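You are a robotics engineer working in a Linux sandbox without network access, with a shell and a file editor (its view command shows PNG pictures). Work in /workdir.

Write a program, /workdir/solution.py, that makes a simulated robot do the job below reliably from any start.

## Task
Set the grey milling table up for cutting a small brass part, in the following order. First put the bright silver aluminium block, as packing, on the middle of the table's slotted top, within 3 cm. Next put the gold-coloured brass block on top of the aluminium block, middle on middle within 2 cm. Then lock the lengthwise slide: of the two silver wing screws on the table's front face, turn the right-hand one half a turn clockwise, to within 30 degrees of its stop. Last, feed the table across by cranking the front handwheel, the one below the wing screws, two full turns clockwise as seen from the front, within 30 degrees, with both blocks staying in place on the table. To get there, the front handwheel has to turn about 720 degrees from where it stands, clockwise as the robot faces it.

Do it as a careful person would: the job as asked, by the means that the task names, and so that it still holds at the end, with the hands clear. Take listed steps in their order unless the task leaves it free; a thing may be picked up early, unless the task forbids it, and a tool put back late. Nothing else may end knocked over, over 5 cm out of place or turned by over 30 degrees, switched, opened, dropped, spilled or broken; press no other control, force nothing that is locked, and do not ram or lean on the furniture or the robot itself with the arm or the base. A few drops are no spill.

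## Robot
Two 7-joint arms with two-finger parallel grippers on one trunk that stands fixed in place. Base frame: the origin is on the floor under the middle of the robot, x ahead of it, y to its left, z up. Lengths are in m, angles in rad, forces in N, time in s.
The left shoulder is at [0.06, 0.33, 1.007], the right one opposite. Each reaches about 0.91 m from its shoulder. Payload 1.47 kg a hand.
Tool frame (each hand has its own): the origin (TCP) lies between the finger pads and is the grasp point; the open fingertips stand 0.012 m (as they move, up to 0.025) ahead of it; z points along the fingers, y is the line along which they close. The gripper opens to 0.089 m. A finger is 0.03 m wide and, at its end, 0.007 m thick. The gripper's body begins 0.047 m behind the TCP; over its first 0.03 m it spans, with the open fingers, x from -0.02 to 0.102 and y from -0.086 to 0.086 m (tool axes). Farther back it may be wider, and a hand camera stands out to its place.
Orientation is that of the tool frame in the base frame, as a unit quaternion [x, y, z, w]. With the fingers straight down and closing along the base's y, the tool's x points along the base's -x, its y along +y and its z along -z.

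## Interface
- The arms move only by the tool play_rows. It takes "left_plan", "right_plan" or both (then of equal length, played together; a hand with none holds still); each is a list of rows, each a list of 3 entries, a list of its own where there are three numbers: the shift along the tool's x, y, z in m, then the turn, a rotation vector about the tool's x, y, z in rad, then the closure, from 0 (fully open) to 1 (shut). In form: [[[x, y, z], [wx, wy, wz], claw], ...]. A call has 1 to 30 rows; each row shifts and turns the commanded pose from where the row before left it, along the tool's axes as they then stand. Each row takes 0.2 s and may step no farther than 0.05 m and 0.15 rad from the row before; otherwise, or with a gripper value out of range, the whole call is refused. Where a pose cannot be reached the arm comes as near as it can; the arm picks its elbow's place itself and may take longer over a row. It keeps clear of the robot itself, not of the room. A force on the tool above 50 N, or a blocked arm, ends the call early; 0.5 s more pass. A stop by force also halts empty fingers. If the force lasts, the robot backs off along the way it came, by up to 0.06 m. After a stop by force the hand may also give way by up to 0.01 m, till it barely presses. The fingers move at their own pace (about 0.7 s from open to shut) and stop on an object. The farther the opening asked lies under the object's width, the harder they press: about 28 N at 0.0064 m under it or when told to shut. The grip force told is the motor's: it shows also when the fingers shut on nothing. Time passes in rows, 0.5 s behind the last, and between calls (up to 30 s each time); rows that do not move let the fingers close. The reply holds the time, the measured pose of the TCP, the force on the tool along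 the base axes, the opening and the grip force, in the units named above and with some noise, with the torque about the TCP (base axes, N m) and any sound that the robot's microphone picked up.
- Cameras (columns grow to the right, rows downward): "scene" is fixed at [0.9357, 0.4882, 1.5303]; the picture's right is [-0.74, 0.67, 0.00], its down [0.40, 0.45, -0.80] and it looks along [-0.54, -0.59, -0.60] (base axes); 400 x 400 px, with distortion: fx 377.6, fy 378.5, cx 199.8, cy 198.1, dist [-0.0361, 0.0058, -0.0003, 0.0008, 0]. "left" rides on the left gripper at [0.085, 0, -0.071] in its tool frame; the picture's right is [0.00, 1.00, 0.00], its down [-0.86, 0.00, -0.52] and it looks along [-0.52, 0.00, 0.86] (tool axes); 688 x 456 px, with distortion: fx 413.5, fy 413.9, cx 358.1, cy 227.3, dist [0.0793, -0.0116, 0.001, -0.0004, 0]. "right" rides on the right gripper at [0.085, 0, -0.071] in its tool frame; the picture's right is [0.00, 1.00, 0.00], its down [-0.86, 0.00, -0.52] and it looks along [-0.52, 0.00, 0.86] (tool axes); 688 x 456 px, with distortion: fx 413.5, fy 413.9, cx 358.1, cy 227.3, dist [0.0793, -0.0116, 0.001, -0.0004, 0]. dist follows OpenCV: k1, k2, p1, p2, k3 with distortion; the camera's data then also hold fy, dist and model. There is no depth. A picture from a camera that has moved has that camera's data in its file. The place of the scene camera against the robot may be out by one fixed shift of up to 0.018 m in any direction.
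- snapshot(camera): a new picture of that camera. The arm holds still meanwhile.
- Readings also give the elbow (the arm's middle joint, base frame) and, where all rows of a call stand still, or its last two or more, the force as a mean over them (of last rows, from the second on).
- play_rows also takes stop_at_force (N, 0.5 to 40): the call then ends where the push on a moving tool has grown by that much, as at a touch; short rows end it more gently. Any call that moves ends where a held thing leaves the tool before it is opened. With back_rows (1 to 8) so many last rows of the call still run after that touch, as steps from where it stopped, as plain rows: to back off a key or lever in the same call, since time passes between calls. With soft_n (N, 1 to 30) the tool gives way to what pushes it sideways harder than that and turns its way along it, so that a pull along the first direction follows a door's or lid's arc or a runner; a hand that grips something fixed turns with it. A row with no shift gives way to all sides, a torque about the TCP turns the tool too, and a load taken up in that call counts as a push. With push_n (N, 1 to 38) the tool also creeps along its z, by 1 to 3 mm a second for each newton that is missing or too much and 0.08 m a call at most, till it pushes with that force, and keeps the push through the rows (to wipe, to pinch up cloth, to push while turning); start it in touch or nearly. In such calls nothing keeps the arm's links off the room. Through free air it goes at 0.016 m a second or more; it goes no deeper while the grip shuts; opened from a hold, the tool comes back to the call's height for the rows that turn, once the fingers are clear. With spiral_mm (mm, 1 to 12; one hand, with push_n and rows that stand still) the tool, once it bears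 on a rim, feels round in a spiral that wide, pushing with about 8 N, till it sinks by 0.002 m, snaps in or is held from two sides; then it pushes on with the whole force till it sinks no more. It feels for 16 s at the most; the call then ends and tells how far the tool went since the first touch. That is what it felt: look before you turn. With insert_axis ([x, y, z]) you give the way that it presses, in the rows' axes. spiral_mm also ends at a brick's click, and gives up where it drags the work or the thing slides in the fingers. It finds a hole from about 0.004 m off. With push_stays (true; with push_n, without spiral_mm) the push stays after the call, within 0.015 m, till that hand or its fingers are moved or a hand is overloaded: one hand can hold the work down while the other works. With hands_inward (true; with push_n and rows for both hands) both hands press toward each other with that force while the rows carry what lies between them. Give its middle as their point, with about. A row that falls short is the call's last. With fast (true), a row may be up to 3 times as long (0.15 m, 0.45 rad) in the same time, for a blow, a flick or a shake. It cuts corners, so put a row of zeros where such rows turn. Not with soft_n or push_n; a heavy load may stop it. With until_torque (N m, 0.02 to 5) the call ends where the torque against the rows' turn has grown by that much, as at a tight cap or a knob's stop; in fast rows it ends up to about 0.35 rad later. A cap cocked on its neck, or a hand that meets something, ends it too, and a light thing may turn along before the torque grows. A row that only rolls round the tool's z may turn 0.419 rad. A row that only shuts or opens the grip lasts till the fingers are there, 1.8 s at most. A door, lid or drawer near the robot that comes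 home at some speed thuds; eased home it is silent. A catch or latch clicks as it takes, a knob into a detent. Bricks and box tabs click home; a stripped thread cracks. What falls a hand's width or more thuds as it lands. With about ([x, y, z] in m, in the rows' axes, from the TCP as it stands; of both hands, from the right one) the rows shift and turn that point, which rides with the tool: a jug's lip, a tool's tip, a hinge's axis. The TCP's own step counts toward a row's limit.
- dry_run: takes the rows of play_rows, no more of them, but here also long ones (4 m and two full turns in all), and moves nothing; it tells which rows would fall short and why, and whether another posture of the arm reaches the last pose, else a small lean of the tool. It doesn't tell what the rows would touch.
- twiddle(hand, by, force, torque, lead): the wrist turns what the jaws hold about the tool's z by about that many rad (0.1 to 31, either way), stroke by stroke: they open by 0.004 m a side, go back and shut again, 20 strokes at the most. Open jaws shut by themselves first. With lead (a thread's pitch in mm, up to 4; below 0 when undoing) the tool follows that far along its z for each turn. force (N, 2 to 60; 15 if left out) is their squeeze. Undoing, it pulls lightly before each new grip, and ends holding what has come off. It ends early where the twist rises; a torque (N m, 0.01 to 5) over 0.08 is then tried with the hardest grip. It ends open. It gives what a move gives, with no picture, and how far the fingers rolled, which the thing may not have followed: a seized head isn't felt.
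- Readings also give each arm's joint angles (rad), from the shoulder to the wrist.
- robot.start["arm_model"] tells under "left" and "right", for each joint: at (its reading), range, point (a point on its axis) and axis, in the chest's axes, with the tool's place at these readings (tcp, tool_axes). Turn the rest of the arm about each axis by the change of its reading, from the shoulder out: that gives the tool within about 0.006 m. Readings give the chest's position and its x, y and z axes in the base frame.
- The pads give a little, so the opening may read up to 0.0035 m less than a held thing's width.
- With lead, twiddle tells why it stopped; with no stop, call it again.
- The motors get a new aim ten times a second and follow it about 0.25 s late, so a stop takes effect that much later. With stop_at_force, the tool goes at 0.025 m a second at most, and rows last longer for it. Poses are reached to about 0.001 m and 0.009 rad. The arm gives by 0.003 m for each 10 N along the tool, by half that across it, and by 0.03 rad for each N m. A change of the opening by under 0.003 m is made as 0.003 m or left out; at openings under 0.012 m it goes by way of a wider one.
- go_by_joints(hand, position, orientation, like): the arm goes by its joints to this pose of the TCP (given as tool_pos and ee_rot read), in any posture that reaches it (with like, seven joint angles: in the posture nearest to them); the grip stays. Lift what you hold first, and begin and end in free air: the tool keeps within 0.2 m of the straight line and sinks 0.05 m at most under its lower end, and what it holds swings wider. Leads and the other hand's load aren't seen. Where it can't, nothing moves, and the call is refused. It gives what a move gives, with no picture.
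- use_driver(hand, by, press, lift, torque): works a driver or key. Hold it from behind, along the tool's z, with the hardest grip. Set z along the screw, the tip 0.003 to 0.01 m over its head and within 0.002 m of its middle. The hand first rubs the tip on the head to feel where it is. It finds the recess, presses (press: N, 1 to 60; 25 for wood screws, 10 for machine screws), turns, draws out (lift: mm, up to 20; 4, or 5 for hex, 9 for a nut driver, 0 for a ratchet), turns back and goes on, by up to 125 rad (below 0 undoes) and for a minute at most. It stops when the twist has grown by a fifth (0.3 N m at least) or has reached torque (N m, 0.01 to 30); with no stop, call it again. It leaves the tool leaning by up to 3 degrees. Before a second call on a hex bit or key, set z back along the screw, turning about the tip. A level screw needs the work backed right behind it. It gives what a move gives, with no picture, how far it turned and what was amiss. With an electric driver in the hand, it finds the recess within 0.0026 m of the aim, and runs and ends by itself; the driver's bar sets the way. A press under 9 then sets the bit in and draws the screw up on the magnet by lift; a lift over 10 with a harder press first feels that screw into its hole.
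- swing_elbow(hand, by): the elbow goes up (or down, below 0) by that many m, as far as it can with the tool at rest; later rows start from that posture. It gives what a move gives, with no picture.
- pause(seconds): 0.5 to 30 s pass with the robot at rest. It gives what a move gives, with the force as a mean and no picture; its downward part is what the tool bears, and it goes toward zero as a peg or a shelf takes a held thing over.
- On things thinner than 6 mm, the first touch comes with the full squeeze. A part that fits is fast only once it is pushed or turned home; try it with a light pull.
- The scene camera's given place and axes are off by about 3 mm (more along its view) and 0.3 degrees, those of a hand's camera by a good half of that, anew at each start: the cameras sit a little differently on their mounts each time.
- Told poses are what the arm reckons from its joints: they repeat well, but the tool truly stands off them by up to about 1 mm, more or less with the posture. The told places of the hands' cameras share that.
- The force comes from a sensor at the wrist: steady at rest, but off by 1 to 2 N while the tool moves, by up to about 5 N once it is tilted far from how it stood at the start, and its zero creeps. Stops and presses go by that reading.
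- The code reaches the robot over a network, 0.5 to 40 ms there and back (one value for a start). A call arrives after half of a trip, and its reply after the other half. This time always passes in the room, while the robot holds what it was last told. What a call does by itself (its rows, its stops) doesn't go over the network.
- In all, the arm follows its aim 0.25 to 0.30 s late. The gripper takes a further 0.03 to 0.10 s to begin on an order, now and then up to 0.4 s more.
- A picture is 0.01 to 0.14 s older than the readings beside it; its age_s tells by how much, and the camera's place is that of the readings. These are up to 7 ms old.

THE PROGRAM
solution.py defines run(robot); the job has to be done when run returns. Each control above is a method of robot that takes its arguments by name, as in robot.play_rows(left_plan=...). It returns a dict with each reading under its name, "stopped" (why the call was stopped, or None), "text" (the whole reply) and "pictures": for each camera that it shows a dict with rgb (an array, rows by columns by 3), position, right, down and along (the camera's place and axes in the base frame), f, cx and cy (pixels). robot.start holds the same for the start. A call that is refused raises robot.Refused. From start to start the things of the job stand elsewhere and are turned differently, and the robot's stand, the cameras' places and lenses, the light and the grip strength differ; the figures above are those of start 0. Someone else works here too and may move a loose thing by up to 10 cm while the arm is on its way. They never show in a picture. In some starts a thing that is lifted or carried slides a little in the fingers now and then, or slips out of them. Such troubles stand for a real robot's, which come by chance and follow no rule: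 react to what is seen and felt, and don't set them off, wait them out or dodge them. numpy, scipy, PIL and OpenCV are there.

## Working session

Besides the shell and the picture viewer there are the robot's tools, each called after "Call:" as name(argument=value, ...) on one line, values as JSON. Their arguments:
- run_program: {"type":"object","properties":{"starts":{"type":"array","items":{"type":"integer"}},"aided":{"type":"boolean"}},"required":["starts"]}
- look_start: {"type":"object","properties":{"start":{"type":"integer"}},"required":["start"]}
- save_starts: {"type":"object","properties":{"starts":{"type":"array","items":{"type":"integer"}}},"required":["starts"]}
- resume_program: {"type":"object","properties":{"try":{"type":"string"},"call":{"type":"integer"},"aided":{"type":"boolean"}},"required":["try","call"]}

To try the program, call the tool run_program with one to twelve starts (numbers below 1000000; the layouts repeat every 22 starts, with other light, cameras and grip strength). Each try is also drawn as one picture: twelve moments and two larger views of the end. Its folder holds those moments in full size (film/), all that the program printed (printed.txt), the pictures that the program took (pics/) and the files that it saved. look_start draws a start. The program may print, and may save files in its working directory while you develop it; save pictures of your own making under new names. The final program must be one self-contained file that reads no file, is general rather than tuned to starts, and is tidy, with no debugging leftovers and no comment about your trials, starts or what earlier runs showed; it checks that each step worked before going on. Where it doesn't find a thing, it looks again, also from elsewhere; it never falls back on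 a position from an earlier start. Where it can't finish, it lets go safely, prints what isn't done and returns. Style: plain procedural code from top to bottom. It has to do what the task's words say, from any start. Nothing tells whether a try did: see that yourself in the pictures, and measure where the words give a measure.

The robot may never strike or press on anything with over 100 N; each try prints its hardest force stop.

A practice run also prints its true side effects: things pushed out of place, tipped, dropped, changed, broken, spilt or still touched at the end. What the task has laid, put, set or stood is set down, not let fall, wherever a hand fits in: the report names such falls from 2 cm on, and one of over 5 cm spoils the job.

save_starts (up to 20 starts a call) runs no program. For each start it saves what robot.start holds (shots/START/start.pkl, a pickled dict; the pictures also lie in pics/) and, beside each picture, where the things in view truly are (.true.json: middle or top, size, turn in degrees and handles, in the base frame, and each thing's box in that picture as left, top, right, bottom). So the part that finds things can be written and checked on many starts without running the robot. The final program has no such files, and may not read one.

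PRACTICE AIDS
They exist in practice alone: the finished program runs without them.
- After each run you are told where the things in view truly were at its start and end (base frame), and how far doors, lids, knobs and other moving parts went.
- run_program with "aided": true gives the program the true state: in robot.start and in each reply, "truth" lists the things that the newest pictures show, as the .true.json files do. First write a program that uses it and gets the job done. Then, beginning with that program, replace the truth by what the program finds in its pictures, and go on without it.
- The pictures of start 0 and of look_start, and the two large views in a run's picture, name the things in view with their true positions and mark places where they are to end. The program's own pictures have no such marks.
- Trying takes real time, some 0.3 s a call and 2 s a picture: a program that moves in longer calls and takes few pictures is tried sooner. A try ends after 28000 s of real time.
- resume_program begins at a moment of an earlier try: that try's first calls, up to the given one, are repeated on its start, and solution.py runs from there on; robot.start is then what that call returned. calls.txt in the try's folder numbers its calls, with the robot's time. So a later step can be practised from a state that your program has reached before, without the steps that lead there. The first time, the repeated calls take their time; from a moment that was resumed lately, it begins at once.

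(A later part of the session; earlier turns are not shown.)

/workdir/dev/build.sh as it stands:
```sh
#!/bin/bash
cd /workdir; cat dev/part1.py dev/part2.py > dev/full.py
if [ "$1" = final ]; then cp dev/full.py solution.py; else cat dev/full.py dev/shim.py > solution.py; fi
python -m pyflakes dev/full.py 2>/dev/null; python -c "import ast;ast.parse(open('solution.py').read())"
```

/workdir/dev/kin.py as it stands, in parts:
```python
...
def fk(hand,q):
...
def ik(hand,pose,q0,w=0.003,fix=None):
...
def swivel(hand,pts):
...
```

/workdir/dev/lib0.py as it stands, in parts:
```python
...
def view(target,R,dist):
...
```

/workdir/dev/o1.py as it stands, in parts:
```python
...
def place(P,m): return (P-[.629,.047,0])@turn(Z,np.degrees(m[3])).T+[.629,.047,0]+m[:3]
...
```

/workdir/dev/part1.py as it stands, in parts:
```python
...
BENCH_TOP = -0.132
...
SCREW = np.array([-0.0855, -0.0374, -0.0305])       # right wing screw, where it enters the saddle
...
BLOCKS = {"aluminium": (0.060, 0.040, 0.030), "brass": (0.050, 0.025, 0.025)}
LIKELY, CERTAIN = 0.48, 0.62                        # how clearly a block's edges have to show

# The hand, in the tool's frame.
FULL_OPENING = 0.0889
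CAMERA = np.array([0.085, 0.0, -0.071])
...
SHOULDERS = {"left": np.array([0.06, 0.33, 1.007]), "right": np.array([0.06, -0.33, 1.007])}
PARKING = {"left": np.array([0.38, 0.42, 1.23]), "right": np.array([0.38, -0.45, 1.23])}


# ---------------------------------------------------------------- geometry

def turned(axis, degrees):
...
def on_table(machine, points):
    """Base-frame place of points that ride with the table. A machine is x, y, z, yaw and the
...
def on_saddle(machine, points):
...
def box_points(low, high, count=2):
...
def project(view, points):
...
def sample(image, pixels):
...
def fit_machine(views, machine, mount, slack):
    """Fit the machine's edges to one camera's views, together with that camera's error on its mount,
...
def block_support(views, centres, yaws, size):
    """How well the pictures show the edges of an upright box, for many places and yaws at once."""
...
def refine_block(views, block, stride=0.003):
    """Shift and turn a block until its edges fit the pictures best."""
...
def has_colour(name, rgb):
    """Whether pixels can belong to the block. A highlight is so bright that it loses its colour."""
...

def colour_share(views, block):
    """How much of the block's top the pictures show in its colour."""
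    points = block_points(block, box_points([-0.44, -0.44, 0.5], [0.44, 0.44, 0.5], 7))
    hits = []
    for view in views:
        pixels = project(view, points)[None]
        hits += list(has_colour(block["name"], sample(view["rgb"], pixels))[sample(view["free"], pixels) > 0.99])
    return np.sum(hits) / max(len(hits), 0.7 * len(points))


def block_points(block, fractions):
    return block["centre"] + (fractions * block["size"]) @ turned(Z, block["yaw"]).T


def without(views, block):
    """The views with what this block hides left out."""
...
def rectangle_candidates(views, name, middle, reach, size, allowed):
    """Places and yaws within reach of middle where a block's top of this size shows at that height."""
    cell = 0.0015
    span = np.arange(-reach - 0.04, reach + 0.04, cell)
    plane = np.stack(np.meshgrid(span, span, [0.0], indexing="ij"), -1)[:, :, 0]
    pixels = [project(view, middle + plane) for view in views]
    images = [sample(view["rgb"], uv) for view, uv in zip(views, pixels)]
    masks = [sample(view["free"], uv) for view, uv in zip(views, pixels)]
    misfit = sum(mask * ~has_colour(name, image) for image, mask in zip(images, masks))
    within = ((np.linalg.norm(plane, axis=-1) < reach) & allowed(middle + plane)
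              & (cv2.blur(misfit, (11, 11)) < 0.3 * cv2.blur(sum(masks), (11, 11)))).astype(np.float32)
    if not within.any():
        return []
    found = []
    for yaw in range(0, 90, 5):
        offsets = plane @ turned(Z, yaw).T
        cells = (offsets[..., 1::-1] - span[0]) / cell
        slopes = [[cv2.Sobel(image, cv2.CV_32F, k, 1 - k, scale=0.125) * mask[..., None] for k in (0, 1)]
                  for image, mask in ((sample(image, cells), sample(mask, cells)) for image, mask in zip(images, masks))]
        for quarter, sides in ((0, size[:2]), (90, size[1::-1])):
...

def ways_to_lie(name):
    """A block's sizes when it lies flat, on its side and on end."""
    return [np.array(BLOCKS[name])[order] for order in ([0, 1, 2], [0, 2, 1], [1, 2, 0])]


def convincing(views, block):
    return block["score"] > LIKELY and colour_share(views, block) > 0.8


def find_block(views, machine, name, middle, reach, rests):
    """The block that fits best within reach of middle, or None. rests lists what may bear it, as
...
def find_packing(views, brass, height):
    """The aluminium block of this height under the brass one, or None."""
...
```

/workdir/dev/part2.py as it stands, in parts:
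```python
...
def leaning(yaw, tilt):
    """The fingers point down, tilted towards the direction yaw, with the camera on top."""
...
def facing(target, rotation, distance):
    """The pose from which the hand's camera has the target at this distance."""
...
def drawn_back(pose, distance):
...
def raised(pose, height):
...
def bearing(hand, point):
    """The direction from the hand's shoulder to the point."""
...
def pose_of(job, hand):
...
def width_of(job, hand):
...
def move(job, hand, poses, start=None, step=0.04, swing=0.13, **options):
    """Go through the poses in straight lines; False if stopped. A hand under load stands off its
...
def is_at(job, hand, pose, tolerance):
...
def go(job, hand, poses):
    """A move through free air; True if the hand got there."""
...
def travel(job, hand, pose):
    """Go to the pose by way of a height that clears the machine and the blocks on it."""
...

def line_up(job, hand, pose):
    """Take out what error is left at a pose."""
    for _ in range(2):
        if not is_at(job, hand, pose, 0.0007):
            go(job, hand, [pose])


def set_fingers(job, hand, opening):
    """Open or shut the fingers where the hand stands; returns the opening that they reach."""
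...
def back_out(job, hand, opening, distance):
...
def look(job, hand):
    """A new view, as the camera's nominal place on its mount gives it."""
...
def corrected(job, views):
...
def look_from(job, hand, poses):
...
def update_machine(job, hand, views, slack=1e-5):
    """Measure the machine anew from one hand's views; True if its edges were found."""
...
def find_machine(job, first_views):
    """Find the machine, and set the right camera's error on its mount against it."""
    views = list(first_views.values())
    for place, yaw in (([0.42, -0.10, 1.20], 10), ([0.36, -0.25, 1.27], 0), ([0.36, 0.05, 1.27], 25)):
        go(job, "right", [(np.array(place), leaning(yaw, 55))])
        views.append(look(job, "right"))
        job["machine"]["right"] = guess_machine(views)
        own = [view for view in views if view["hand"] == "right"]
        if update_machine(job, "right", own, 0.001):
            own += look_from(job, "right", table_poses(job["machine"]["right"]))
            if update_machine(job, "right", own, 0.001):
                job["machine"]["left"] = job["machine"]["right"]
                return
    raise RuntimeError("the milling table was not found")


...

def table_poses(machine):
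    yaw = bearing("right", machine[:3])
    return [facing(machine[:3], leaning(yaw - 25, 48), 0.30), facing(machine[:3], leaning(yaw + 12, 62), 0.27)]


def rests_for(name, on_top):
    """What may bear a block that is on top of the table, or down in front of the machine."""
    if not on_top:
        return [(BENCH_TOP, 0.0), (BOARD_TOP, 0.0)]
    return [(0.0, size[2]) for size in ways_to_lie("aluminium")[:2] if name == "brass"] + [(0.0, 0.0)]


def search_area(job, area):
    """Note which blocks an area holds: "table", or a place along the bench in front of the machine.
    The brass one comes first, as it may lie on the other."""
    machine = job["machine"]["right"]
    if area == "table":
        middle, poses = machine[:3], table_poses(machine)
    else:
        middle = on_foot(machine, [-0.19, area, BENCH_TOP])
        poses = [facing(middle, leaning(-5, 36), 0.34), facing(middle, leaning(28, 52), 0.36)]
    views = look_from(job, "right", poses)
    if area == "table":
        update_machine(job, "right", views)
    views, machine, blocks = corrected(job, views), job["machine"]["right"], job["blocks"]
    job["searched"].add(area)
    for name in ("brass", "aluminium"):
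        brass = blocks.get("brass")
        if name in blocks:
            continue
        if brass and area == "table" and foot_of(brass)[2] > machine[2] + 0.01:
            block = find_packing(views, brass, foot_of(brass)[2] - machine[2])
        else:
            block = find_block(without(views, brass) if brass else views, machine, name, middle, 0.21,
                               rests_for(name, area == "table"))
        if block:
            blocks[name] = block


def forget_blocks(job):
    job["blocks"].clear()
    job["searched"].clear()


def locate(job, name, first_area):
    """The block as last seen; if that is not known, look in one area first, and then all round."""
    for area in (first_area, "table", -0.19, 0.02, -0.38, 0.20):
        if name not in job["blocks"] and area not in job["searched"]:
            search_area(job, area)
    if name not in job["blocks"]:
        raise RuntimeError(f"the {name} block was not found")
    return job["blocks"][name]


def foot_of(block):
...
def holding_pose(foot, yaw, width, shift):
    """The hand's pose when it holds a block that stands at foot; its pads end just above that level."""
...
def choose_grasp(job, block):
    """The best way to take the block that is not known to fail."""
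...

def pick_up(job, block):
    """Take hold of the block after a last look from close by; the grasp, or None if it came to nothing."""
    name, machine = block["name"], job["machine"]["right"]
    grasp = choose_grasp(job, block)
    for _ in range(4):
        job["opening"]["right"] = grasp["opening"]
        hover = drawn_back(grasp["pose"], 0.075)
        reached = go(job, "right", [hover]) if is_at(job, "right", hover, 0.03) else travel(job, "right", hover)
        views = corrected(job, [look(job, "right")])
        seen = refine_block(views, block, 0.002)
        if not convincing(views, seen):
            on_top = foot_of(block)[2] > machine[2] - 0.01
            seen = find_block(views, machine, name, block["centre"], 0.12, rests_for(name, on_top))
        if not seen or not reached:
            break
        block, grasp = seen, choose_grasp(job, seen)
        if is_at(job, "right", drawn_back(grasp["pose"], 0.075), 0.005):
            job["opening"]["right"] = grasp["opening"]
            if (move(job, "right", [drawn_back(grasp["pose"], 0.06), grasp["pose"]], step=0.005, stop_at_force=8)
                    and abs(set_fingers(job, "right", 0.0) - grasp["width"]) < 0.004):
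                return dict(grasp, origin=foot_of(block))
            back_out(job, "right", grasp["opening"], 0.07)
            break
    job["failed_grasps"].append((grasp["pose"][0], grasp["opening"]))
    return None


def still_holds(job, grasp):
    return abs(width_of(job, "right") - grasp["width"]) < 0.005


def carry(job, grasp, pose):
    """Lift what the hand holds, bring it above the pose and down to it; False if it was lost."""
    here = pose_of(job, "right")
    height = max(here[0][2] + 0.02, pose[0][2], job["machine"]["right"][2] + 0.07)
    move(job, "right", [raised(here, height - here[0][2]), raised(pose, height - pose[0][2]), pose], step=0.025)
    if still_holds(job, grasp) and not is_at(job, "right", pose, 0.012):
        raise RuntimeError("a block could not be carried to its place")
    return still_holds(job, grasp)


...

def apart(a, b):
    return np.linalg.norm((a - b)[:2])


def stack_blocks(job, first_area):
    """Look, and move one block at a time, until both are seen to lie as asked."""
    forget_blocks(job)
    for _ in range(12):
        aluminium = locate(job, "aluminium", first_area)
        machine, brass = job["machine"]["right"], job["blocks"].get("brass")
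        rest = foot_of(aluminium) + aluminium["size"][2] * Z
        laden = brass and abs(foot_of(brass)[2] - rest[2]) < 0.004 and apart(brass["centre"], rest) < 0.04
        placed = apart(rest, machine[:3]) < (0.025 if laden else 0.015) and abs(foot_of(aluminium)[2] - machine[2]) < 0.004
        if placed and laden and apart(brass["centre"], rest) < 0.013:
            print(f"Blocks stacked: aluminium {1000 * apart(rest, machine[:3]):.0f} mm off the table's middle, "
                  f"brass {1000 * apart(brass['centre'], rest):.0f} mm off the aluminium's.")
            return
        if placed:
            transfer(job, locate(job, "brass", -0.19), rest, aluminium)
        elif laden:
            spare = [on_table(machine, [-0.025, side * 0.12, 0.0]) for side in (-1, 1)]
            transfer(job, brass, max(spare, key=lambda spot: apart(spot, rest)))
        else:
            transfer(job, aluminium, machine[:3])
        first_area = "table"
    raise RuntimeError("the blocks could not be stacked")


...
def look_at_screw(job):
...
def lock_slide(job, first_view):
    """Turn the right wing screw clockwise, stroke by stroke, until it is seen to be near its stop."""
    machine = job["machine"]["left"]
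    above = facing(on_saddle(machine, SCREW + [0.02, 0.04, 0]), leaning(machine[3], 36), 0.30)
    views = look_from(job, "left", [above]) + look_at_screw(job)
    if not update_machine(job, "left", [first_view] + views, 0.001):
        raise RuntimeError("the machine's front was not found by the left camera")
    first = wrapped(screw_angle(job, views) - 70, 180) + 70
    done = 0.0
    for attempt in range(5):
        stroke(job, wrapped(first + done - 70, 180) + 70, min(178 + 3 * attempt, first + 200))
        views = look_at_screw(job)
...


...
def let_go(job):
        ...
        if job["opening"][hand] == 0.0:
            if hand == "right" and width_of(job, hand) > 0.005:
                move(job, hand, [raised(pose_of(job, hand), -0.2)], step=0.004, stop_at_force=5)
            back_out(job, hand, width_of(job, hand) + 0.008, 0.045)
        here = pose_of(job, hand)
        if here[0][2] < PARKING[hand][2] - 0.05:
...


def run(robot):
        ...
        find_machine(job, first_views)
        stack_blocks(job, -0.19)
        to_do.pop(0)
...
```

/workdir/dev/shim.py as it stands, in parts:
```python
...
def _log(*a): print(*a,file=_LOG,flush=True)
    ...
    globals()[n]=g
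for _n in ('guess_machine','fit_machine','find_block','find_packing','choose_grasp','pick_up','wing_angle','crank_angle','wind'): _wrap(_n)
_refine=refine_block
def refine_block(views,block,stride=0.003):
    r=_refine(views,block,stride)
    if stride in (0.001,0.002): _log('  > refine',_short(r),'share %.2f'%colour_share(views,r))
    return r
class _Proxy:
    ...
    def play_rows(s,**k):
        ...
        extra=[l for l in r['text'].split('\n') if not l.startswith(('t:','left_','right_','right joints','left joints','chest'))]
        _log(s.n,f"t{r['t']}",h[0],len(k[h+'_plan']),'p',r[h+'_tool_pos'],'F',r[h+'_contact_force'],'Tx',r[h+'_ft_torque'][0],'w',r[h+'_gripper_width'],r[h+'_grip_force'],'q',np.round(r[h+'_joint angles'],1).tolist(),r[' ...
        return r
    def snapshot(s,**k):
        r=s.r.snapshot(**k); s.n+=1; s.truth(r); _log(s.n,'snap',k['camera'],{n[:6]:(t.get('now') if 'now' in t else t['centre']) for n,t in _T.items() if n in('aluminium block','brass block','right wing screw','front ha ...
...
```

View /workdir/view/m1.png

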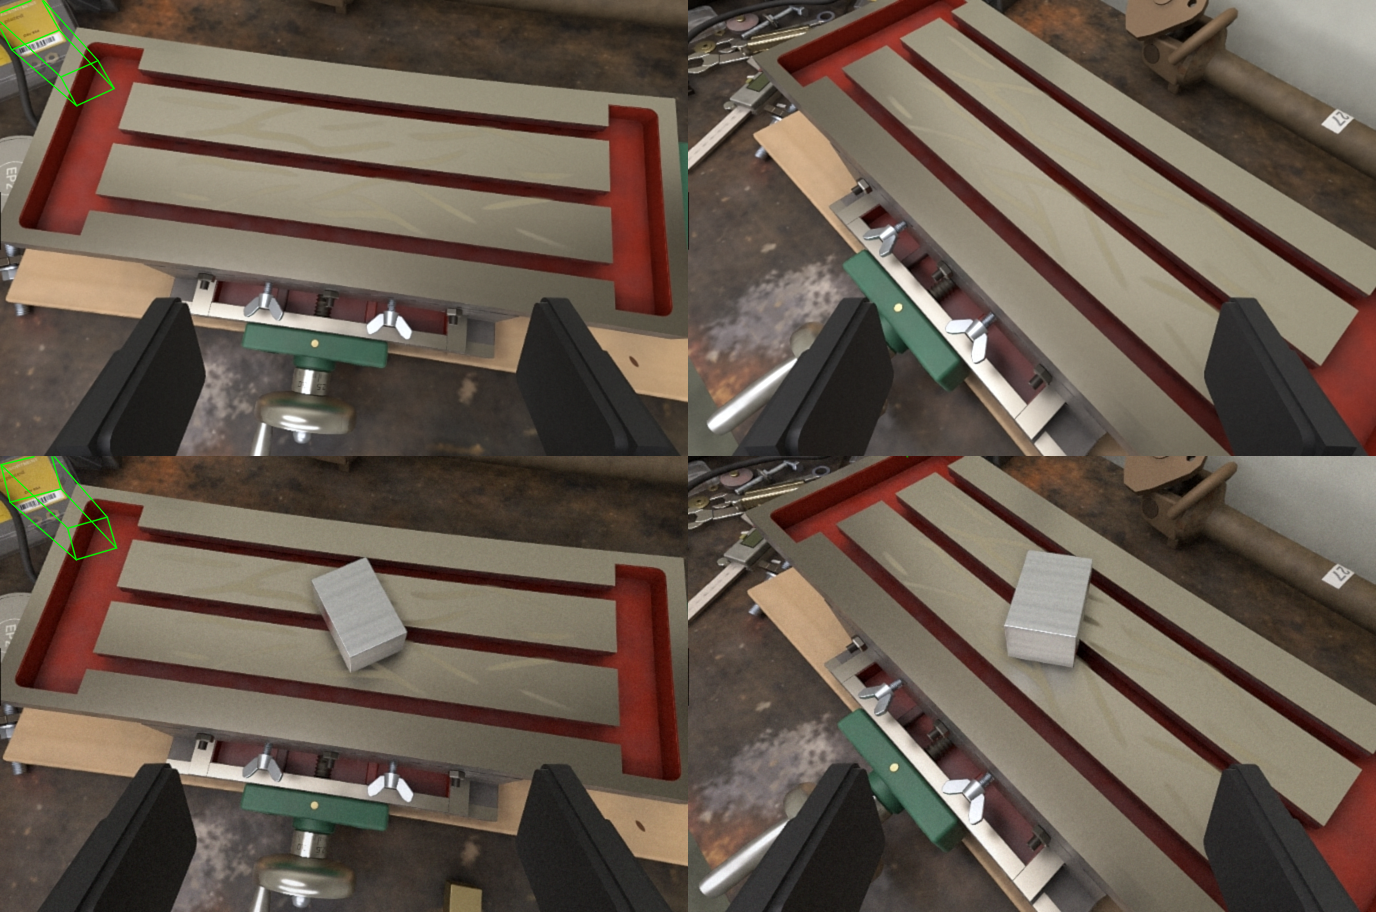

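```bash
cd /workdir; python - <<'E'
s=open('dev/part1.py').read()
a=s.index('def colour_share'); b=s.index('def block_points')
s=s[:a]+'''def colour_share(views, block):
    """How much of the block's top shows in its colour, in the view that shows the least."""
    points = block_points(block, box_points([-0.44, -0.44, 0.5], [0.44, 0.44, 0.5], 7))[None]
    return min(np.mean(has_colour(block["name"], sample(view["rgb"], project(view, points)))
                       * sample(view["free"], project(view, points))) for view in views)


'''+s[b:]
s=s.replace('colour_share(views, block) > 0.8','colour_share(views, block) > 0.65')
s=s.replace('''    misfit = sum(mask * ~has_colour(name, image) for image, mask in zip(images, masks))
    within = ((np.linalg.norm(plane, axis=-1) < reach) & allowed(middle + plane)
              & (cv2.blur(misfit, (11, 11)) < 0.3 * cv2.blur(sum(masks), (11, 11)))).astype(np.float32)
''','''    coloured = np.min([cv2.blur(mask * has_colour(name, image), (11, 11)) for image, mask in zip(images, masks)], 0)
    within = ((np.linalg.norm(plane, axis=-1) < reach) & allowed(middle + plane) & (coloured > 0.6)).astype(np.float32)
''')
s=s.replace("LIKELY, CERTAIN = 0.48, 0.62 ","LIKELY, CERTAIN = 0.50, 0.62 ")
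s=s.replace('''np.array([0.38, -0.45, 1.23])}
''','''np.array([0.38, -0.45, 1.23])}
POSTURES = {"left": [0.5, -0.1, -0.1, 1.8, -0.2, 0.9, 0.7],          # elbow out, wrist bent down
            "right": [-1.0, 0.9, 1.5, 2.2, -1.6, 0.8, 1.0]}
''')
s=s.replace('''def ways_to_lie''','''def follow_block(views, block):
    """A block that was seen before, from a new view; None if it is no longer at about that place."""
    shifts = box_points([-0.02, -0.02, -20], [0.02, 0.02, 20], 17)
    centres, yaws = block["centre"] + shifts * [1, 1, 0], block["yaw"] + shifts[:, 2]
    best = np.argmax(block_support(views, centres, yaws, block["size"]))
    trials = [refine_block(views, start, 0.002) for start in (block, dict(block, centre=centres[best], yaw=yaws[best]))]
    return max((trial for trial in trials if convincing(views, trial)), key=lambda trial: trial["score"], default=None)


def ways_to_lie''')
open('dev/part1.py','w').write(s)

s=open('dev/part2.py').read()
s=s.replace('''def line_up(job''','''def take_posture(job, hand, pose):
    """Go by the joints to a pose close by, so that the arm is not left with its wrist straight or bent back."""
    try:
        job["readings"] = job["robot"].go_by_joints(hand=hand, position=pose[0].tolist(), like=POSTURES[hand],
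                                                    orientation=Rotation.from_matrix(pose[1]).as_quat().tolist())
    except job["robot"].Refused:
        return False
    return is_at(job, hand, pose, 0.01)


def line_up(job''')
a=s.index('def table_poses'); b=s.index('def rests_for')
s=s[:a]+'''def table_poses(middle):
    yaw = bearing("right", middle)
    return [facing(middle, leaning(yaw - 25, 48), 0.30), facing(middle, leaning(yaw + 18, 52), 0.28)]


'''+s[b:]
s=s.replace('table_poses(job["machine"]["right"]))','table_poses(job["machine"]["right"][:3]))')
a=s.index('def search_area'); b=s.index('def forget_blocks')
s=s[:a]+'''def search_area(job, area):
    """Note which blocks an area holds. The brass one comes first, as it may lie on the other."""
    machine, blocks = job["machine"]["right"], job["blocks"]
    middle, on_top = on_table(machine, AREAS[area]), AREAS[area][2] == 0
    if on_top:
        views = look_from(job, "right", table_poses(middle))
        update_machine(job, "right", views)
    else:
        yaw = np.clip(bearing("right", middle), 5, 30)
        views = look_from(job, "right", [facing(middle, leaning(yaw - 27, 36), 0.34), facing(middle, leaning(yaw + 6, 52), 0.36)])
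    views, machine = corrected(job, views), job["machine"]["right"]
    job["searched"].add(area)
    for name in ("brass", "aluminium"):
        brass = blocks.get("brass")
        if name in blocks:
            continue
        if brass and on_top and foot_of(brass)[2] > machine[2] + 0.01:
            block = find_packing(views, brass, foot_of(brass)[2] - machine[2])
        else:
            block = find_block(without(views, brass) if brass else views, machine, name, middle, 0.21, rests_for(name, on_top))
        if block:
            blocks[name] = block


'''+s[b:]
s=s.replace('for area in (first_area, "table", -0.19, 0.02, -0.38, 0.20):','for area in (first_area, *AREAS):')
s=s.replace('locate(job, "brass", -0.19)','locate(job, "brass", "bench")').replace('stack_blocks(job, -0.19)','stack_blocks(job, "bench")')
a=s.index('def pick_up'); b=s.index('def still_holds')
s=s[:a]+'''def hover_over(job, grasp):
    """Bring the open hand to where its way in to the grasp begins; True if it got there."""
    hover = drawn_back(grasp["pose"], 0.075)
    job["opening"]["right"] = grasp["opening"]
    if not is_at(job, "right", hover, 0.03):
        above = raised(hover, max(job["machine"]["right"][2] + 0.16 - hover[0][2], 0.05))
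        travel(job, "right", above)
        if take_posture(job, "right", above):
            take_posture(job, "right", hover)
        elif not is_at(job, "right", above, 0.03):
            return False
    return go(job, "right", [hover])


def pick_up(job, block):
    """Take hold of the block after a last look from close by; the grasp, or None if it came to nothing."""
    grasp = choose_grasp(job, block)
    for _ in range(3):
        if not hover_over(job, grasp):
            break
        block = follow_block(corrected(job, [look(job, "right")]), block)
        if not block:
            break
        grasp = choose_grasp(job, block)
        if is_at(job, "right", drawn_back(grasp["pose"], 0.075), 0.005):
            job["opening"]["right"] = grasp["opening"]
            if (move(job, "right", [drawn_back(grasp["pose"], 0.06), grasp["pose"]], step=0.005, stop_at_force=8)
                    and abs(set_fingers(job, "right", 0.0) - grasp["width"]) < 0.004):
                return dict(grasp, origin=foot_of(block))
            back_out(job, "right", grasp["opening"], 0.07)
            break
    job["failed_grasps"].append((grasp["pose"][0], grasp["opening"]))
    return None


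'''+s[b:]
a=s.index('def carry'); b=s.index('def apart')
s=s[:a]+'''def carry(job, grasp, foot, yaw):
    """Lift the block and bring it to 3 cm over foot; True if it got there."""
    here = pose_of(job, "right")
    pose = holding_pose(foot + 0.03 * Z, yaw, grasp["width"], grasp["shift"])
    height = max(here[0][2] + 0.02, pose[0][2], job["machine"]["right"][2] + 0.07)
    move(job, "right", [raised(here, height - here[0][2]), raised(pose, height - pose[0][2]), pose], step=0.025)
    return still_holds(job, grasp) and is_at(job, "right", pose, 0.012)


def set_down(job, grasp):
    """Lower the block until it bears, and let go."""
    over = pose_of(job, "right")
    if move(job, "right", [raised(over, -0.022)], step=0.004, stop_at_force=5):
        move(job, "right", [raised(over, -0.037)], step=0.0015, stop_at_force=4)
    set_fingers(job, "right", grasp["opening"])
    go(job, "right", [raised(drawn_back(pose_of(job, "right"), 0.03), 0.03)])


def transfer(job, block, goal, packing=None):
    """Move a block so that it stands at goal. If that is on the packing, see first that the packing is
    still there. A block that can't go to its goal is put back."""
    grasp = pick_up(job, block)
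    forget_blocks(job)
    if not grasp:
        return
    yaw, clear = bearing("right", goal), True
    if packing:
        clear = carry(job, grasp, goal + 0.005 * Z - 0.12 * turned(Z, yaw) @ X, yaw)
        views = corrected(job, [look(job, "right")])
        clear = clear and convincing(views, refine_block(views, packing, 0.001))
    if clear and carry(job, grasp, goal, yaw):
        set_down(job, grasp)
    elif still_holds(job, grasp):
        if not carry(job, grasp, grasp["origin"], grasp["yaw"]) and still_holds(job, grasp):
            raise RuntimeError("a block could neither be carried to its place nor put back")
        set_down(job, grasp)


'''+s[b:]
s=s.replace('''    views = look_from(job, "left", [above]) + look_at_screw(job)
''','''    travel(job, "left", above)
    take_posture(job, "left", above)
    views = [look(job, "left")] + look_at_screw(job)
''')
s=s.replace('''            if hand == "right" and width_of(job, hand) > 0.005:
                move(job, hand, [raised(pose_of(job, hand), -0.2)], step=0.004, stop_at_force=5)
            back_out(job, hand, width_of(job, hand) + 0.008, 0.045)
''','''            if hand == "right" and width_of(job, hand) > 0.005:
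                move(job, hand, [raised(pose_of(job, hand), -0.2)], step=0.004, stop_at_force=5)
            back_out(job, hand, FULL_OPENING if hand == "right" else width_of(job, hand) + 0.008, 0.045)
''')
open('dev/part2.py','w').write(s)
s=open('dev/part1.py').read()
s=s.replace('''
# The hand, in the tool's frame.''','''AREAS = {"table": (0.0, 0.0, 0.0), "bench": (-0.19, -0.19, BENCH_TOP),       # where to look for them
         "bench by the wheel": (-0.19, -0.02, BENCH_TOP), "right of the bench": (-0.19, -0.36, BENCH_TOP),
         "right of the table": (0.0, -0.14, 0.0), "left of the table": (0.0, 0.12, 0.0),
         "left of the bench": (-0.19, 0.15, BENCH_TOP)}

# The hand, in the tool's frame.''')
open('dev/part1.py','w').write(s)
s=open('dev/shim.py').read()
s=s.replace("'find_packing',","'find_packing','follow_block',").replace("stride in (0.001,0.002)","stride==0.001")
s=s.replace('''    def snapshot(s''','''    def go_by_joints(s,**k):
        h=k['hand']
        try: r=s.r.go_by_joints(**k)
        except s.Refused as e: _log('REFUSED',e); raise
        s.n+=1; s.last=r; _log(s.n,f"t{r['t']}",h[0],'joints p',r[h+'_tool_pos'],'want',np.round(k['position'],4).tolist(),'q',np.round(r[h+'_joint angles'],1).tolist(),r['stopped'] or ''); return r
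    def snapshot(s''')
s=s.replace("r['stopped'] or '',extra or '')","(r['stopped'] or '')[:75],[e[:160] for e in extra if e!=r['stopped']] or '')")
open('dev/shim.py','w').write(s)
E
dev/build.sh; cd dev; python - <<'E'
from kin import *
for M in (np.array([.715,-.003,1.012,0,0,0]),np.array([.765,.097,1.012,0,0,0]),np.array([.715,.097,1.012,0,0,0])):
    pose=facing(on_saddle(M, SCREW + [0.02, 0.04, 0]), leaning(0, 36), 0.30)
    q,e=ik('left',pose,np.array(POSTURES['left'])); print(q,swivel('left',fk('left',q)[2]))
E
(python t8.py 014_start2 014_start5 > /tmp/a.txt &  python t8.py 014_start7 014_start9 > /tmp/b.txt; wait); cat /tmp/a.txt /tmp/b.txt
```

```text
[ 0.67  0.04  0.05  1.64 -0.48  1.02  0.88] -0.1150731556556621
[ 0.54 -0.02 -0.05  1.73 -0.36  0.89  0.64] -0.06933407397047486
[ 0.54 -0.17 -0.    1.88 -0.39  0.91  0.7 ] -0.03590889175830305
014_start2 6 T | br - | al FALSE 0.51 0.65
014_start2 10 B | br ok 0.75 0.86 | al ok 0.85 1.00
014_start2 23 T | br - | al ok 0.79 1.00
014_start2 27 B | br ok 0.75 0.84 | al FALSE 0.38 0.67
014_start5 6 T | br - | al -
014_start5 10 B | br ok 0.74 1.00 | al ok 0.80 1.00
014_start5 23 T | br - | al ok 0.79 1.00
014_start5 27 B | br ok 0.74 1.00 | al FALSE 0.41 0.70
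014_start5 31 T | br - | al -
014_start7 6 T | br - | al FALSE 0.51 0.65
014_start7 10 B | br ok 0.72 0.96 | al ok 0.80 1.00
014_start7 23 T | br - | al ok 0.79 1.00
014_start7 27 B | br ok 0.71 0.96 | al FALSE 0.36 0.65
014_start9 6 T | br - | al -
014_start9 10 B | br ok 0.71 0.94 | al ok 0.80 1.00
014_start9 23 T | br - | al ok 0.79 1.00
014_start9 27 B | br ok 0.71 0.98 | al FALSE 0.45 0.67
```

```bash
cd /workdir; sed -i 's/LIKELY, CERTAIN = 0.50, 0.62 /LIKELY, CERTAIN = 0.54, 0.62 /; s/colour_share(views, block) > 0.65/colour_share(views, block) > 0.72/' dev/part1.py; dev/build.sh; cat > dev/sum.py <<'E'
import sys,glob,re
for d in sorted(glob.glob(f'/workdir/runs/{sys.argv[1]}_*')):
    L=open(d+'/log.txt').read().split('\n'); o=[]
    for l in L:
        m=re.search(r'> (find_block|find_packing|follow_block|refine).*?(None|(brass|aluminium) \[.*sc (\S+)( TRUE e(\[.*?\]))?)',l)
        if m:
            e=max(map(abs,eval(m[6]))) if m[6] else 0
            o.append({'find_block':'F','find_packing':'P','follow_block':'H','refine':'R'}[m[1]]+('-' if m[2]=='None' else m[3][0]+m[4][1:]+(f'(!{e:.0f})' if e>4 else '')))
        m=re.search(r'> (wing|crank)_angle +(\S+) (\S+)',l)
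        if m: o.append(f'{m[1][0]}{float(m[2]):.0f}/{float(m[3]):.2f}')
        m=re.search(r'> fit_machine.* (\S+) \(',l)
        if m and float(m[1])<0.8: o.append(f'fit{float(m[1]):.2f}')
        if 'REFUSED' in l or 'reach' in l: o.append('<'+l[:4]+'reach/refused>')
        m=re.match(r"(\d+) t.*\] (.*)\['(.*)'\]",l)
        if m and 'reach' not in l: o.append(f'<{m[1]} {m[3][:60]}>')
        m=re.match(r"(\d+) t.*q \[.*?\] (\w.*)",l)
        if m and 'changed by as much' not in l and 'the force on the tool c' not in l: o.append(f'<{m[1]} {m[2][:70]}>')
    q6=[float(m[1].split(',')[5]) for l in L for m in [re.search(r' q \[(.*?)\]',l)] if m]
    print(d.split('/')[-1],'q6min',min(q6),*o)
E
```

```text
(no output)
```

Call:
run_program(starts=[5,17,3,6,8,10,11,12], aided=true)

```text
start 5: the program crashed; ended at 38 s after 17 calls; force stops 0; side effects: none; picture: runs/015_start5/film.png
truly, at the start (base frame, m): aluminium block middle [0.56, -0.15, 0.895], turned -90.0 degrees; slotted table top top [0.765, 0.047, 1.012], turned -90.0 degrees; brass block middle [0.577, -0.04, 0.892], turned -90.0 degrees; right wing screw middle [0.664, 0.009, 0.981], turned to 0.0 degrees (shut 0.0, open 180.0); front handwheel middle [0.597, 0.061, 0.946], turned to -0.1 degrees (shut 0.0, open 360.0); front handwheel grip middle [0.554, 0.092, 0.934], turned to 0.0 degrees (shut 0.0, open 360.0); steel bush middle [0.56, -0.26, 0.895], turned -90.0 degrees; left wing screw middle [0.664, 0.1, 0.981], turned to 0.0 degrees (shut 0.0, open 180.0)
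truly, at the end (base frame, m): aluminium block middle [0.56, -0.15, 0.895], turned -90.0 degrees; slotted table top top [0.765, 0.047, 1.012], turned -90.0 degrees; brass block middle [0.577, -0.04, 0.892], turned -90.0 degrees; right wing screw middle [0.664, 0.009, 0.981], turned to 0.0 degrees (shut 0.0, open 180.0); front handwheel middle [0.597, 0.061, 0.946], turned to -0.1 degrees (shut 0.0, open 360.0); steel bush middle [0.56, -0.26, 0.895], turned -90.0 degrees; front handwheel grip middle [0.554, 0.092, 0.934], turned to 0.0 degrees (shut 0.0, open 360.0); long board middle [0.688, 0.004, 0.897], turned -90.0 degrees; wide bench drawer middle [0.691, -0.168, 0.768], slid to 0.0 (shut 0.0, open 0.3); end handwheel middle [0.765, -0.228, 0.989], turned to 0.0 degrees (shut 0.0, open 360.0); left wing screw middle [0.664, 0.1, 0.981], turned to 0.0 degrees (shut 0.0, open 180.0); end handwheel grip middle [0.783, -0.271, 0.962], turned to -0.0 degrees (shut 0.0, open 360.0); cross slide table middle [0.743, 0.055, 0.94], turned -90.0 degrees; slotted table middle [0.765, 0.039, 0.995], slid to -0.0 (shut -0.095, open 0.115); saddle middle [0.764, 0.056, 0.966], slid to -0.0 (shut -0.025, open 0.075); small engine muffler middle [0.565, -0.482, 0.903], turned -118.0 degrees
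truly, parts that move: right wing screw turns from 0 (shut) to 180 (open) degrees: 0 at the start, 0 to 0 on the way, 0 at the end; front handwheel turns from 0 (shut) to 360 (open) degrees: -0.1 at the start, -0.1 to -0.1 on the way, -0.1 at the end; front handwheel grip turns from 0 (shut) to 360 (open) degrees: 0 at the start, 0 to 0 on the way, 0 at the end; left wing screw turns from 0 (shut) to 180 (open) degrees: 0 at the start, 0 to 0 on the way, 0 at the end; short bolt's clamp plate slides from 0 (shut) to 66 (open) mm: 11 at the start, 11 to 11 on the way, 11 at the end; end handwheel turns from 0 (shut) to 360 (open) degrees: 0 at the start, 0 to 0 on the way, 0 at the end; slotted table slides from -95 (shut) to 115 (open) mm: -0 at the start, -0 to -0 on the way, -0 at the end; saddle slides from -25 (shut) to 75 (open) mm: -0 at the start, -0 to -0 on the way, -0 at the end
Traceback (most recent call last):
  File "solution.py", line 1065, in run
    def run(robot): _run(_Proxy(robot))
                    ~~~~^^^^^^^^^^^^^^^
  File "solution.py", line 1007, in run
    stack_blocks(job, "bench")
    ~~~~~~~~~~~~^^^^^^^^^^^^^^
  File "solution.py", line 844, in stack_blocks
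    transfer(job, aluminium, machine[:3])
    ~~~~~~~~^^^^^^^^^^^^^^^^^^^^^^^^^^^^^
  File "solution.py", line 804, in transfer
    grasp = pick_up(job, block)
  File "solution.py", line 1037, in g
    t=_time.process_time(); r=f(*a,**k); _log('  >',n,[x for x in a if isinstance(x,str)] or '',_short(r),f'({_time.process_time()-t:.1f}s)'); return r
                              ~^^^^^^^^
  File "solution.py", line 764, in pick_up
    block = follow_block(corrected(job, [look(job, "right")]), block)
  File "solution.py", line 1037, in g
    t=_time.process_time(); r=f(*a,**k); _log('  >',n,[x for x in a if isinstance(x,str)] or '',_short(r),f'({_time.process_time()-t:.1f}s)'); return r
                              ~^^^^^^^^
  File "solution.py", line 434, in follow_block
    best = np.argmax(block_support(views, centres, yaws, block["size"]))
                     ~~~~~~~~~~~~~^^^^^^^^^^^^^^^^^^^^^^^^^^^^^^^^^^^^^
  File "solution.py", line 342, in block_support
    support, length = edge_support(view, ends[:, :, 0], ends[:, :, 1])
                      ~~~~~~~~~~~~^^^^^^^^^^^^^^^^^^^^^^^^^^^^^^^^^^^^
  File "solution.py", line 171, in edge_support
    free = sample(view["free"], pixels)
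  File "solution.py", line 161, in sample
    return cv2.remap(image, grid, None, cv2.INTER_LINEAR).reshape(pixels.shape[:-1] + image.shape[2:])
           ~~~~~~~~~^^^^^^^^^^^^^^^^^^^^^^^^^^^^^^^^^^^^^
cv2.error: OpenCV(4.12.0) /io/opencv/modules/imgproc/src/imgwarp.cpp:1713: error: (-215:Assertion failed) dst.cols < SHRT_MAX && dst.rows < SHRT_MAX && src.cols < SHRT_MAX && src.rows < SHRT_MAX in function 'remap'

start 17: the program crashed; ended at 35 s after 17 calls; force stops 0; side effects: none; picture: runs/015_start17/film.png
truly, at the start (base frame, m): aluminium block middle [0.551, -0.098, 0.895], turned -60.0 degrees; slotted table top top [0.765, 0.097, 1.012], turned -90.0 degrees; brass block middle [0.554, -0.021, 0.892], turned -90.0 degrees; right wing screw middle [0.664, 0.059, 0.981], turned to 0.0 degrees (shut 0.0, open 180.0); front handwheel middle [0.597, 0.111, 0.946], turned to -0.1 degrees (shut 0.0, open 360.0); steel bush middle [0.56, -0.21, 0.895], turned -90.0 degrees; front handwheel grip middle [0.554, 0.142, 0.934], turned to 0.0 degrees (shut 0.0, open 360.0)
truly, at the end (base frame, m): aluminium block middle [0.551, -0.098, 0.895], turned -60.0 degrees; slotted table top top [0.765, 0.097, 1.012], turned -90.0 degrees; brass block middle [0.554, -0.021, 0.892], turned -90.0 degrees; right wing screw middle [0.664, 0.059, 0.981], turned to 0.0 degrees (shut 0.0, open 180.0); front handwheel middle [0.597, 0.111, 0.946], turned to -0.1 degrees (shut 0.0, open 360.0); steel bush middle [0.56, -0.21, 0.895], turned -90.0 degrees; end handwheel middle [0.765, -0.178, 0.989], turned to 0.0 degrees (shut 0.0, open 360.0); long board middle [0.688, 0.054, 0.897], turned -90.0 degrees; wide bench drawer middle [0.691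, -0.118, 0.768], slid to 0.0 (shut 0.0, open 0.3); front handwheel grip middle [0.554, 0.142, 0.934], turned to 0.0 degrees (shut 0.0, open 360.0); end handwheel grip middle [0.783, -0.221, 0.962], turned to -0.0 degrees (shut 0.0, open 360.0); small engine muffler middle [0.565, -0.432, 0.903], turned -118.0 degrees; left wing screw middle [0.664, 0.15, 0.981], turned to 0.0 degrees (shut 0.0, open 180.0); slotted table middle [0.765, 0.089, 0.995], slid to -0.0 (shut -0.095, open 0.115); cross slide table middle [0.743, 0.105, 0.94], turned -90.0 degrees; saddle middle [0.764, 0.106, 0.966], slid to -0.0 (shut -0.025, open 0.075)
truly, parts that move: right wing screw turns from 0 (shut) to 180 (open) degrees: 0 at the start, 0 to 0 on the way, 0 at the end; front handwheel turns from 0 (shut) to 360 (open) degrees: -0.1 at the start, -0.1 to -0.1 on the way, -0.1 at the end; front handwheel grip turns from 0 (shut) to 360 (open) degrees: 0 at the start, 0 to 0 on the way, 0 at the end; short bolt's clamp plate slides from 0 (shut) to 66 (open) mm: 11 at the start, 11 to 11 on the way, 11 at the end; long bolt's clamp plate slides from 0 (shut) to 76 (open) mm: 31.5 at the start, 31.5 to 31.5 on the way, 31.5 at the end; left wing screw turns from 0 (shut) to 180 (open) degrees: 0 at the start, 0 to 0 on the way, 0 at the end; end handwheel turns from 0 (shut) to 360 (open) degrees: 0 at the start, 0 to 0 on the way, 0 at the end; slotted table slides from -95 (shut) to 115 (open) mm: -0 at the start, -0 to -0 on the way, -0 at the end
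Traceback (most recent call last):
  File "solution.py", line 1065, in run
    def run(robot): _run(_Proxy(robot))
                    ~~~~^^^^^^^^^^^^^^^
  File "solution.py", line 1007, in run
    stack_blocks(job, "bench")
    ~~~~~~~~~~~~^^^^^^^^^^^^^^
  File "solution.py", line 844, in stack_blocks
    transfer(job, aluminium, machine[:3])
    ~~~~~~~~^^^^^^^^^^^^^^^^^^^^^^^^^^^^^
  File "solution.py", line 804, in transfer
    grasp = pick_up(job, block)
  File "solution.py", line 1037, in g
    t=_time.process_time(); r=f(*a,**k); _log('  >',n,[x for x in a if isinstance(x,str)] or '',_short(r),f'({_time.process_time()-t:.1f}s)'); return r
                              ~^^^^^^^^
  File "solution.py", line 764, in pick_up
    block = follow_block(corrected(job, [look(job, "right")]), block)
  File "solution.py", line 1037, in g
    t=_time.process_time(); r=f(*a,**k); _log('  >',n,[x for x in a if isinstance(x,str)] or '',_short(r),f'({_time.process_time()-t:.1f}s)'); return r
                              ~^^^^^^^^
  File "solution.py", line 434, in follow_block
    best = np.argmax(block_support(views, centres, yaws, block["size"]))
                     ~~~~~~~~~~~~~^^^^^^^^^^^^^^^^^^^^^^^^^^^^^^^^^^^^^
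  File "solution.py", line 342, in block_support
    support, length = edge_support(view, ends[:, :, 0], ends[:, :, 1])
                      ~~~~~~~~~~~~^^^^^^^^^^^^^^^^^^^^^^^^^^^^^^^^^^^^
  File "solution.py", line 171, in edge_support
    free = sample(view["free"], pixels)
  File "solution.py", line 161, in sample
    return cv2.remap(image, grid, None, cv2.INTER_LINEAR).reshape(pixels.shape[:-1] + image.shape[2:])
           ~~~~~~~~~^^^^^^^^^^^^^^^^^^^^^^^^^^^^^^^^^^^^^
cv2.error: OpenCV(4.12.0) /io/opencv/modules/imgproc/src/imgwarp.cpp:1713: error: (-215:Assertion failed) dst.cols < SHRT_MAX && dst.rows < SHRT_MAX && src.cols < SHRT_MAX && src.rows < SHRT_MAX in function 'remap'

start 3: the program crashed; ended at 38 s after 17 calls; force stops 0; side effects: none; picture: runs/015_start3/film.png
truly, at the start (base frame, m): aluminium block middle [0.51, -0.15, 0.895], turned -90.0 degrees; slotted table top top [0.715, 0.047, 1.012], turned -90.0 degrees; brass block middle [0.504, -0.046, 0.892], turned -90.0 degrees; right wing screw middle [0.614, 0.009, 0.981], turned to 0.0 degrees (shut 0.0, open 180.0); front handwheel middle [0.547, 0.061, 0.946], turned to -0.1 degrees (shut 0.0, open 360.0); front handwheel grip middle [0.504, 0.092, 0.934], turned to 0.0 degrees (shut 0.0, open 360.0)
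truly, at the end (base frame, m): aluminium block middle [0.51, -0.15, 0.895], turned -90.0 degrees; slotted table top top [0.715, 0.047, 1.012], turned -90.0 degrees; brass block middle [0.504, -0.046, 0.892], turned -90.0 degrees; right wing screw middle [0.614, 0.009, 0.981], turned to 0.0 degrees (shut 0.0, open 180.0); front handwheel middle [0.547, 0.061, 0.946], turned to -0.1 degrees (shut 0.0, open 360.0); steel bush middle [0.51, -0.26, 0.895], turned -90.0 degrees; front handwheel grip middle [0.504, 0.092, 0.934], turned to 0.0 degrees (shut 0.0, open 360.0); long board middle [0.638, 0.004, 0.897], turned -90.0 degrees; wide bench drawer middle [0.641, -0.168, 0.768], slid to 0.0 (shut 0.0, open 0.3); end handwheel middle [0.714, -0.228, 0.989], turned to 0.0 degrees (shut 0.0, open 360.0); left wing screw middle [0.614, 0.1, 0.981], turned to 0.0 degrees (shut 0.0, open 180.0); end handwheel grip middle [0.732, -0.271, 0.962], turned to -0.0 degrees (shut 0.0, open 360.0); cross slide table middle [0.693, 0.055, 0.94], turned -90.0 degrees; slotted table middle [0.715, 0.039, 0.995], slid to -0.0 (shut -0.095, open 0.115); saddle middle [0.714, 0.055, 0.966], slid to -0.0 (shut -0.025, open 0.075); flange nut middle [0.539, 0.45, 0.89], turned 77.0 degrees
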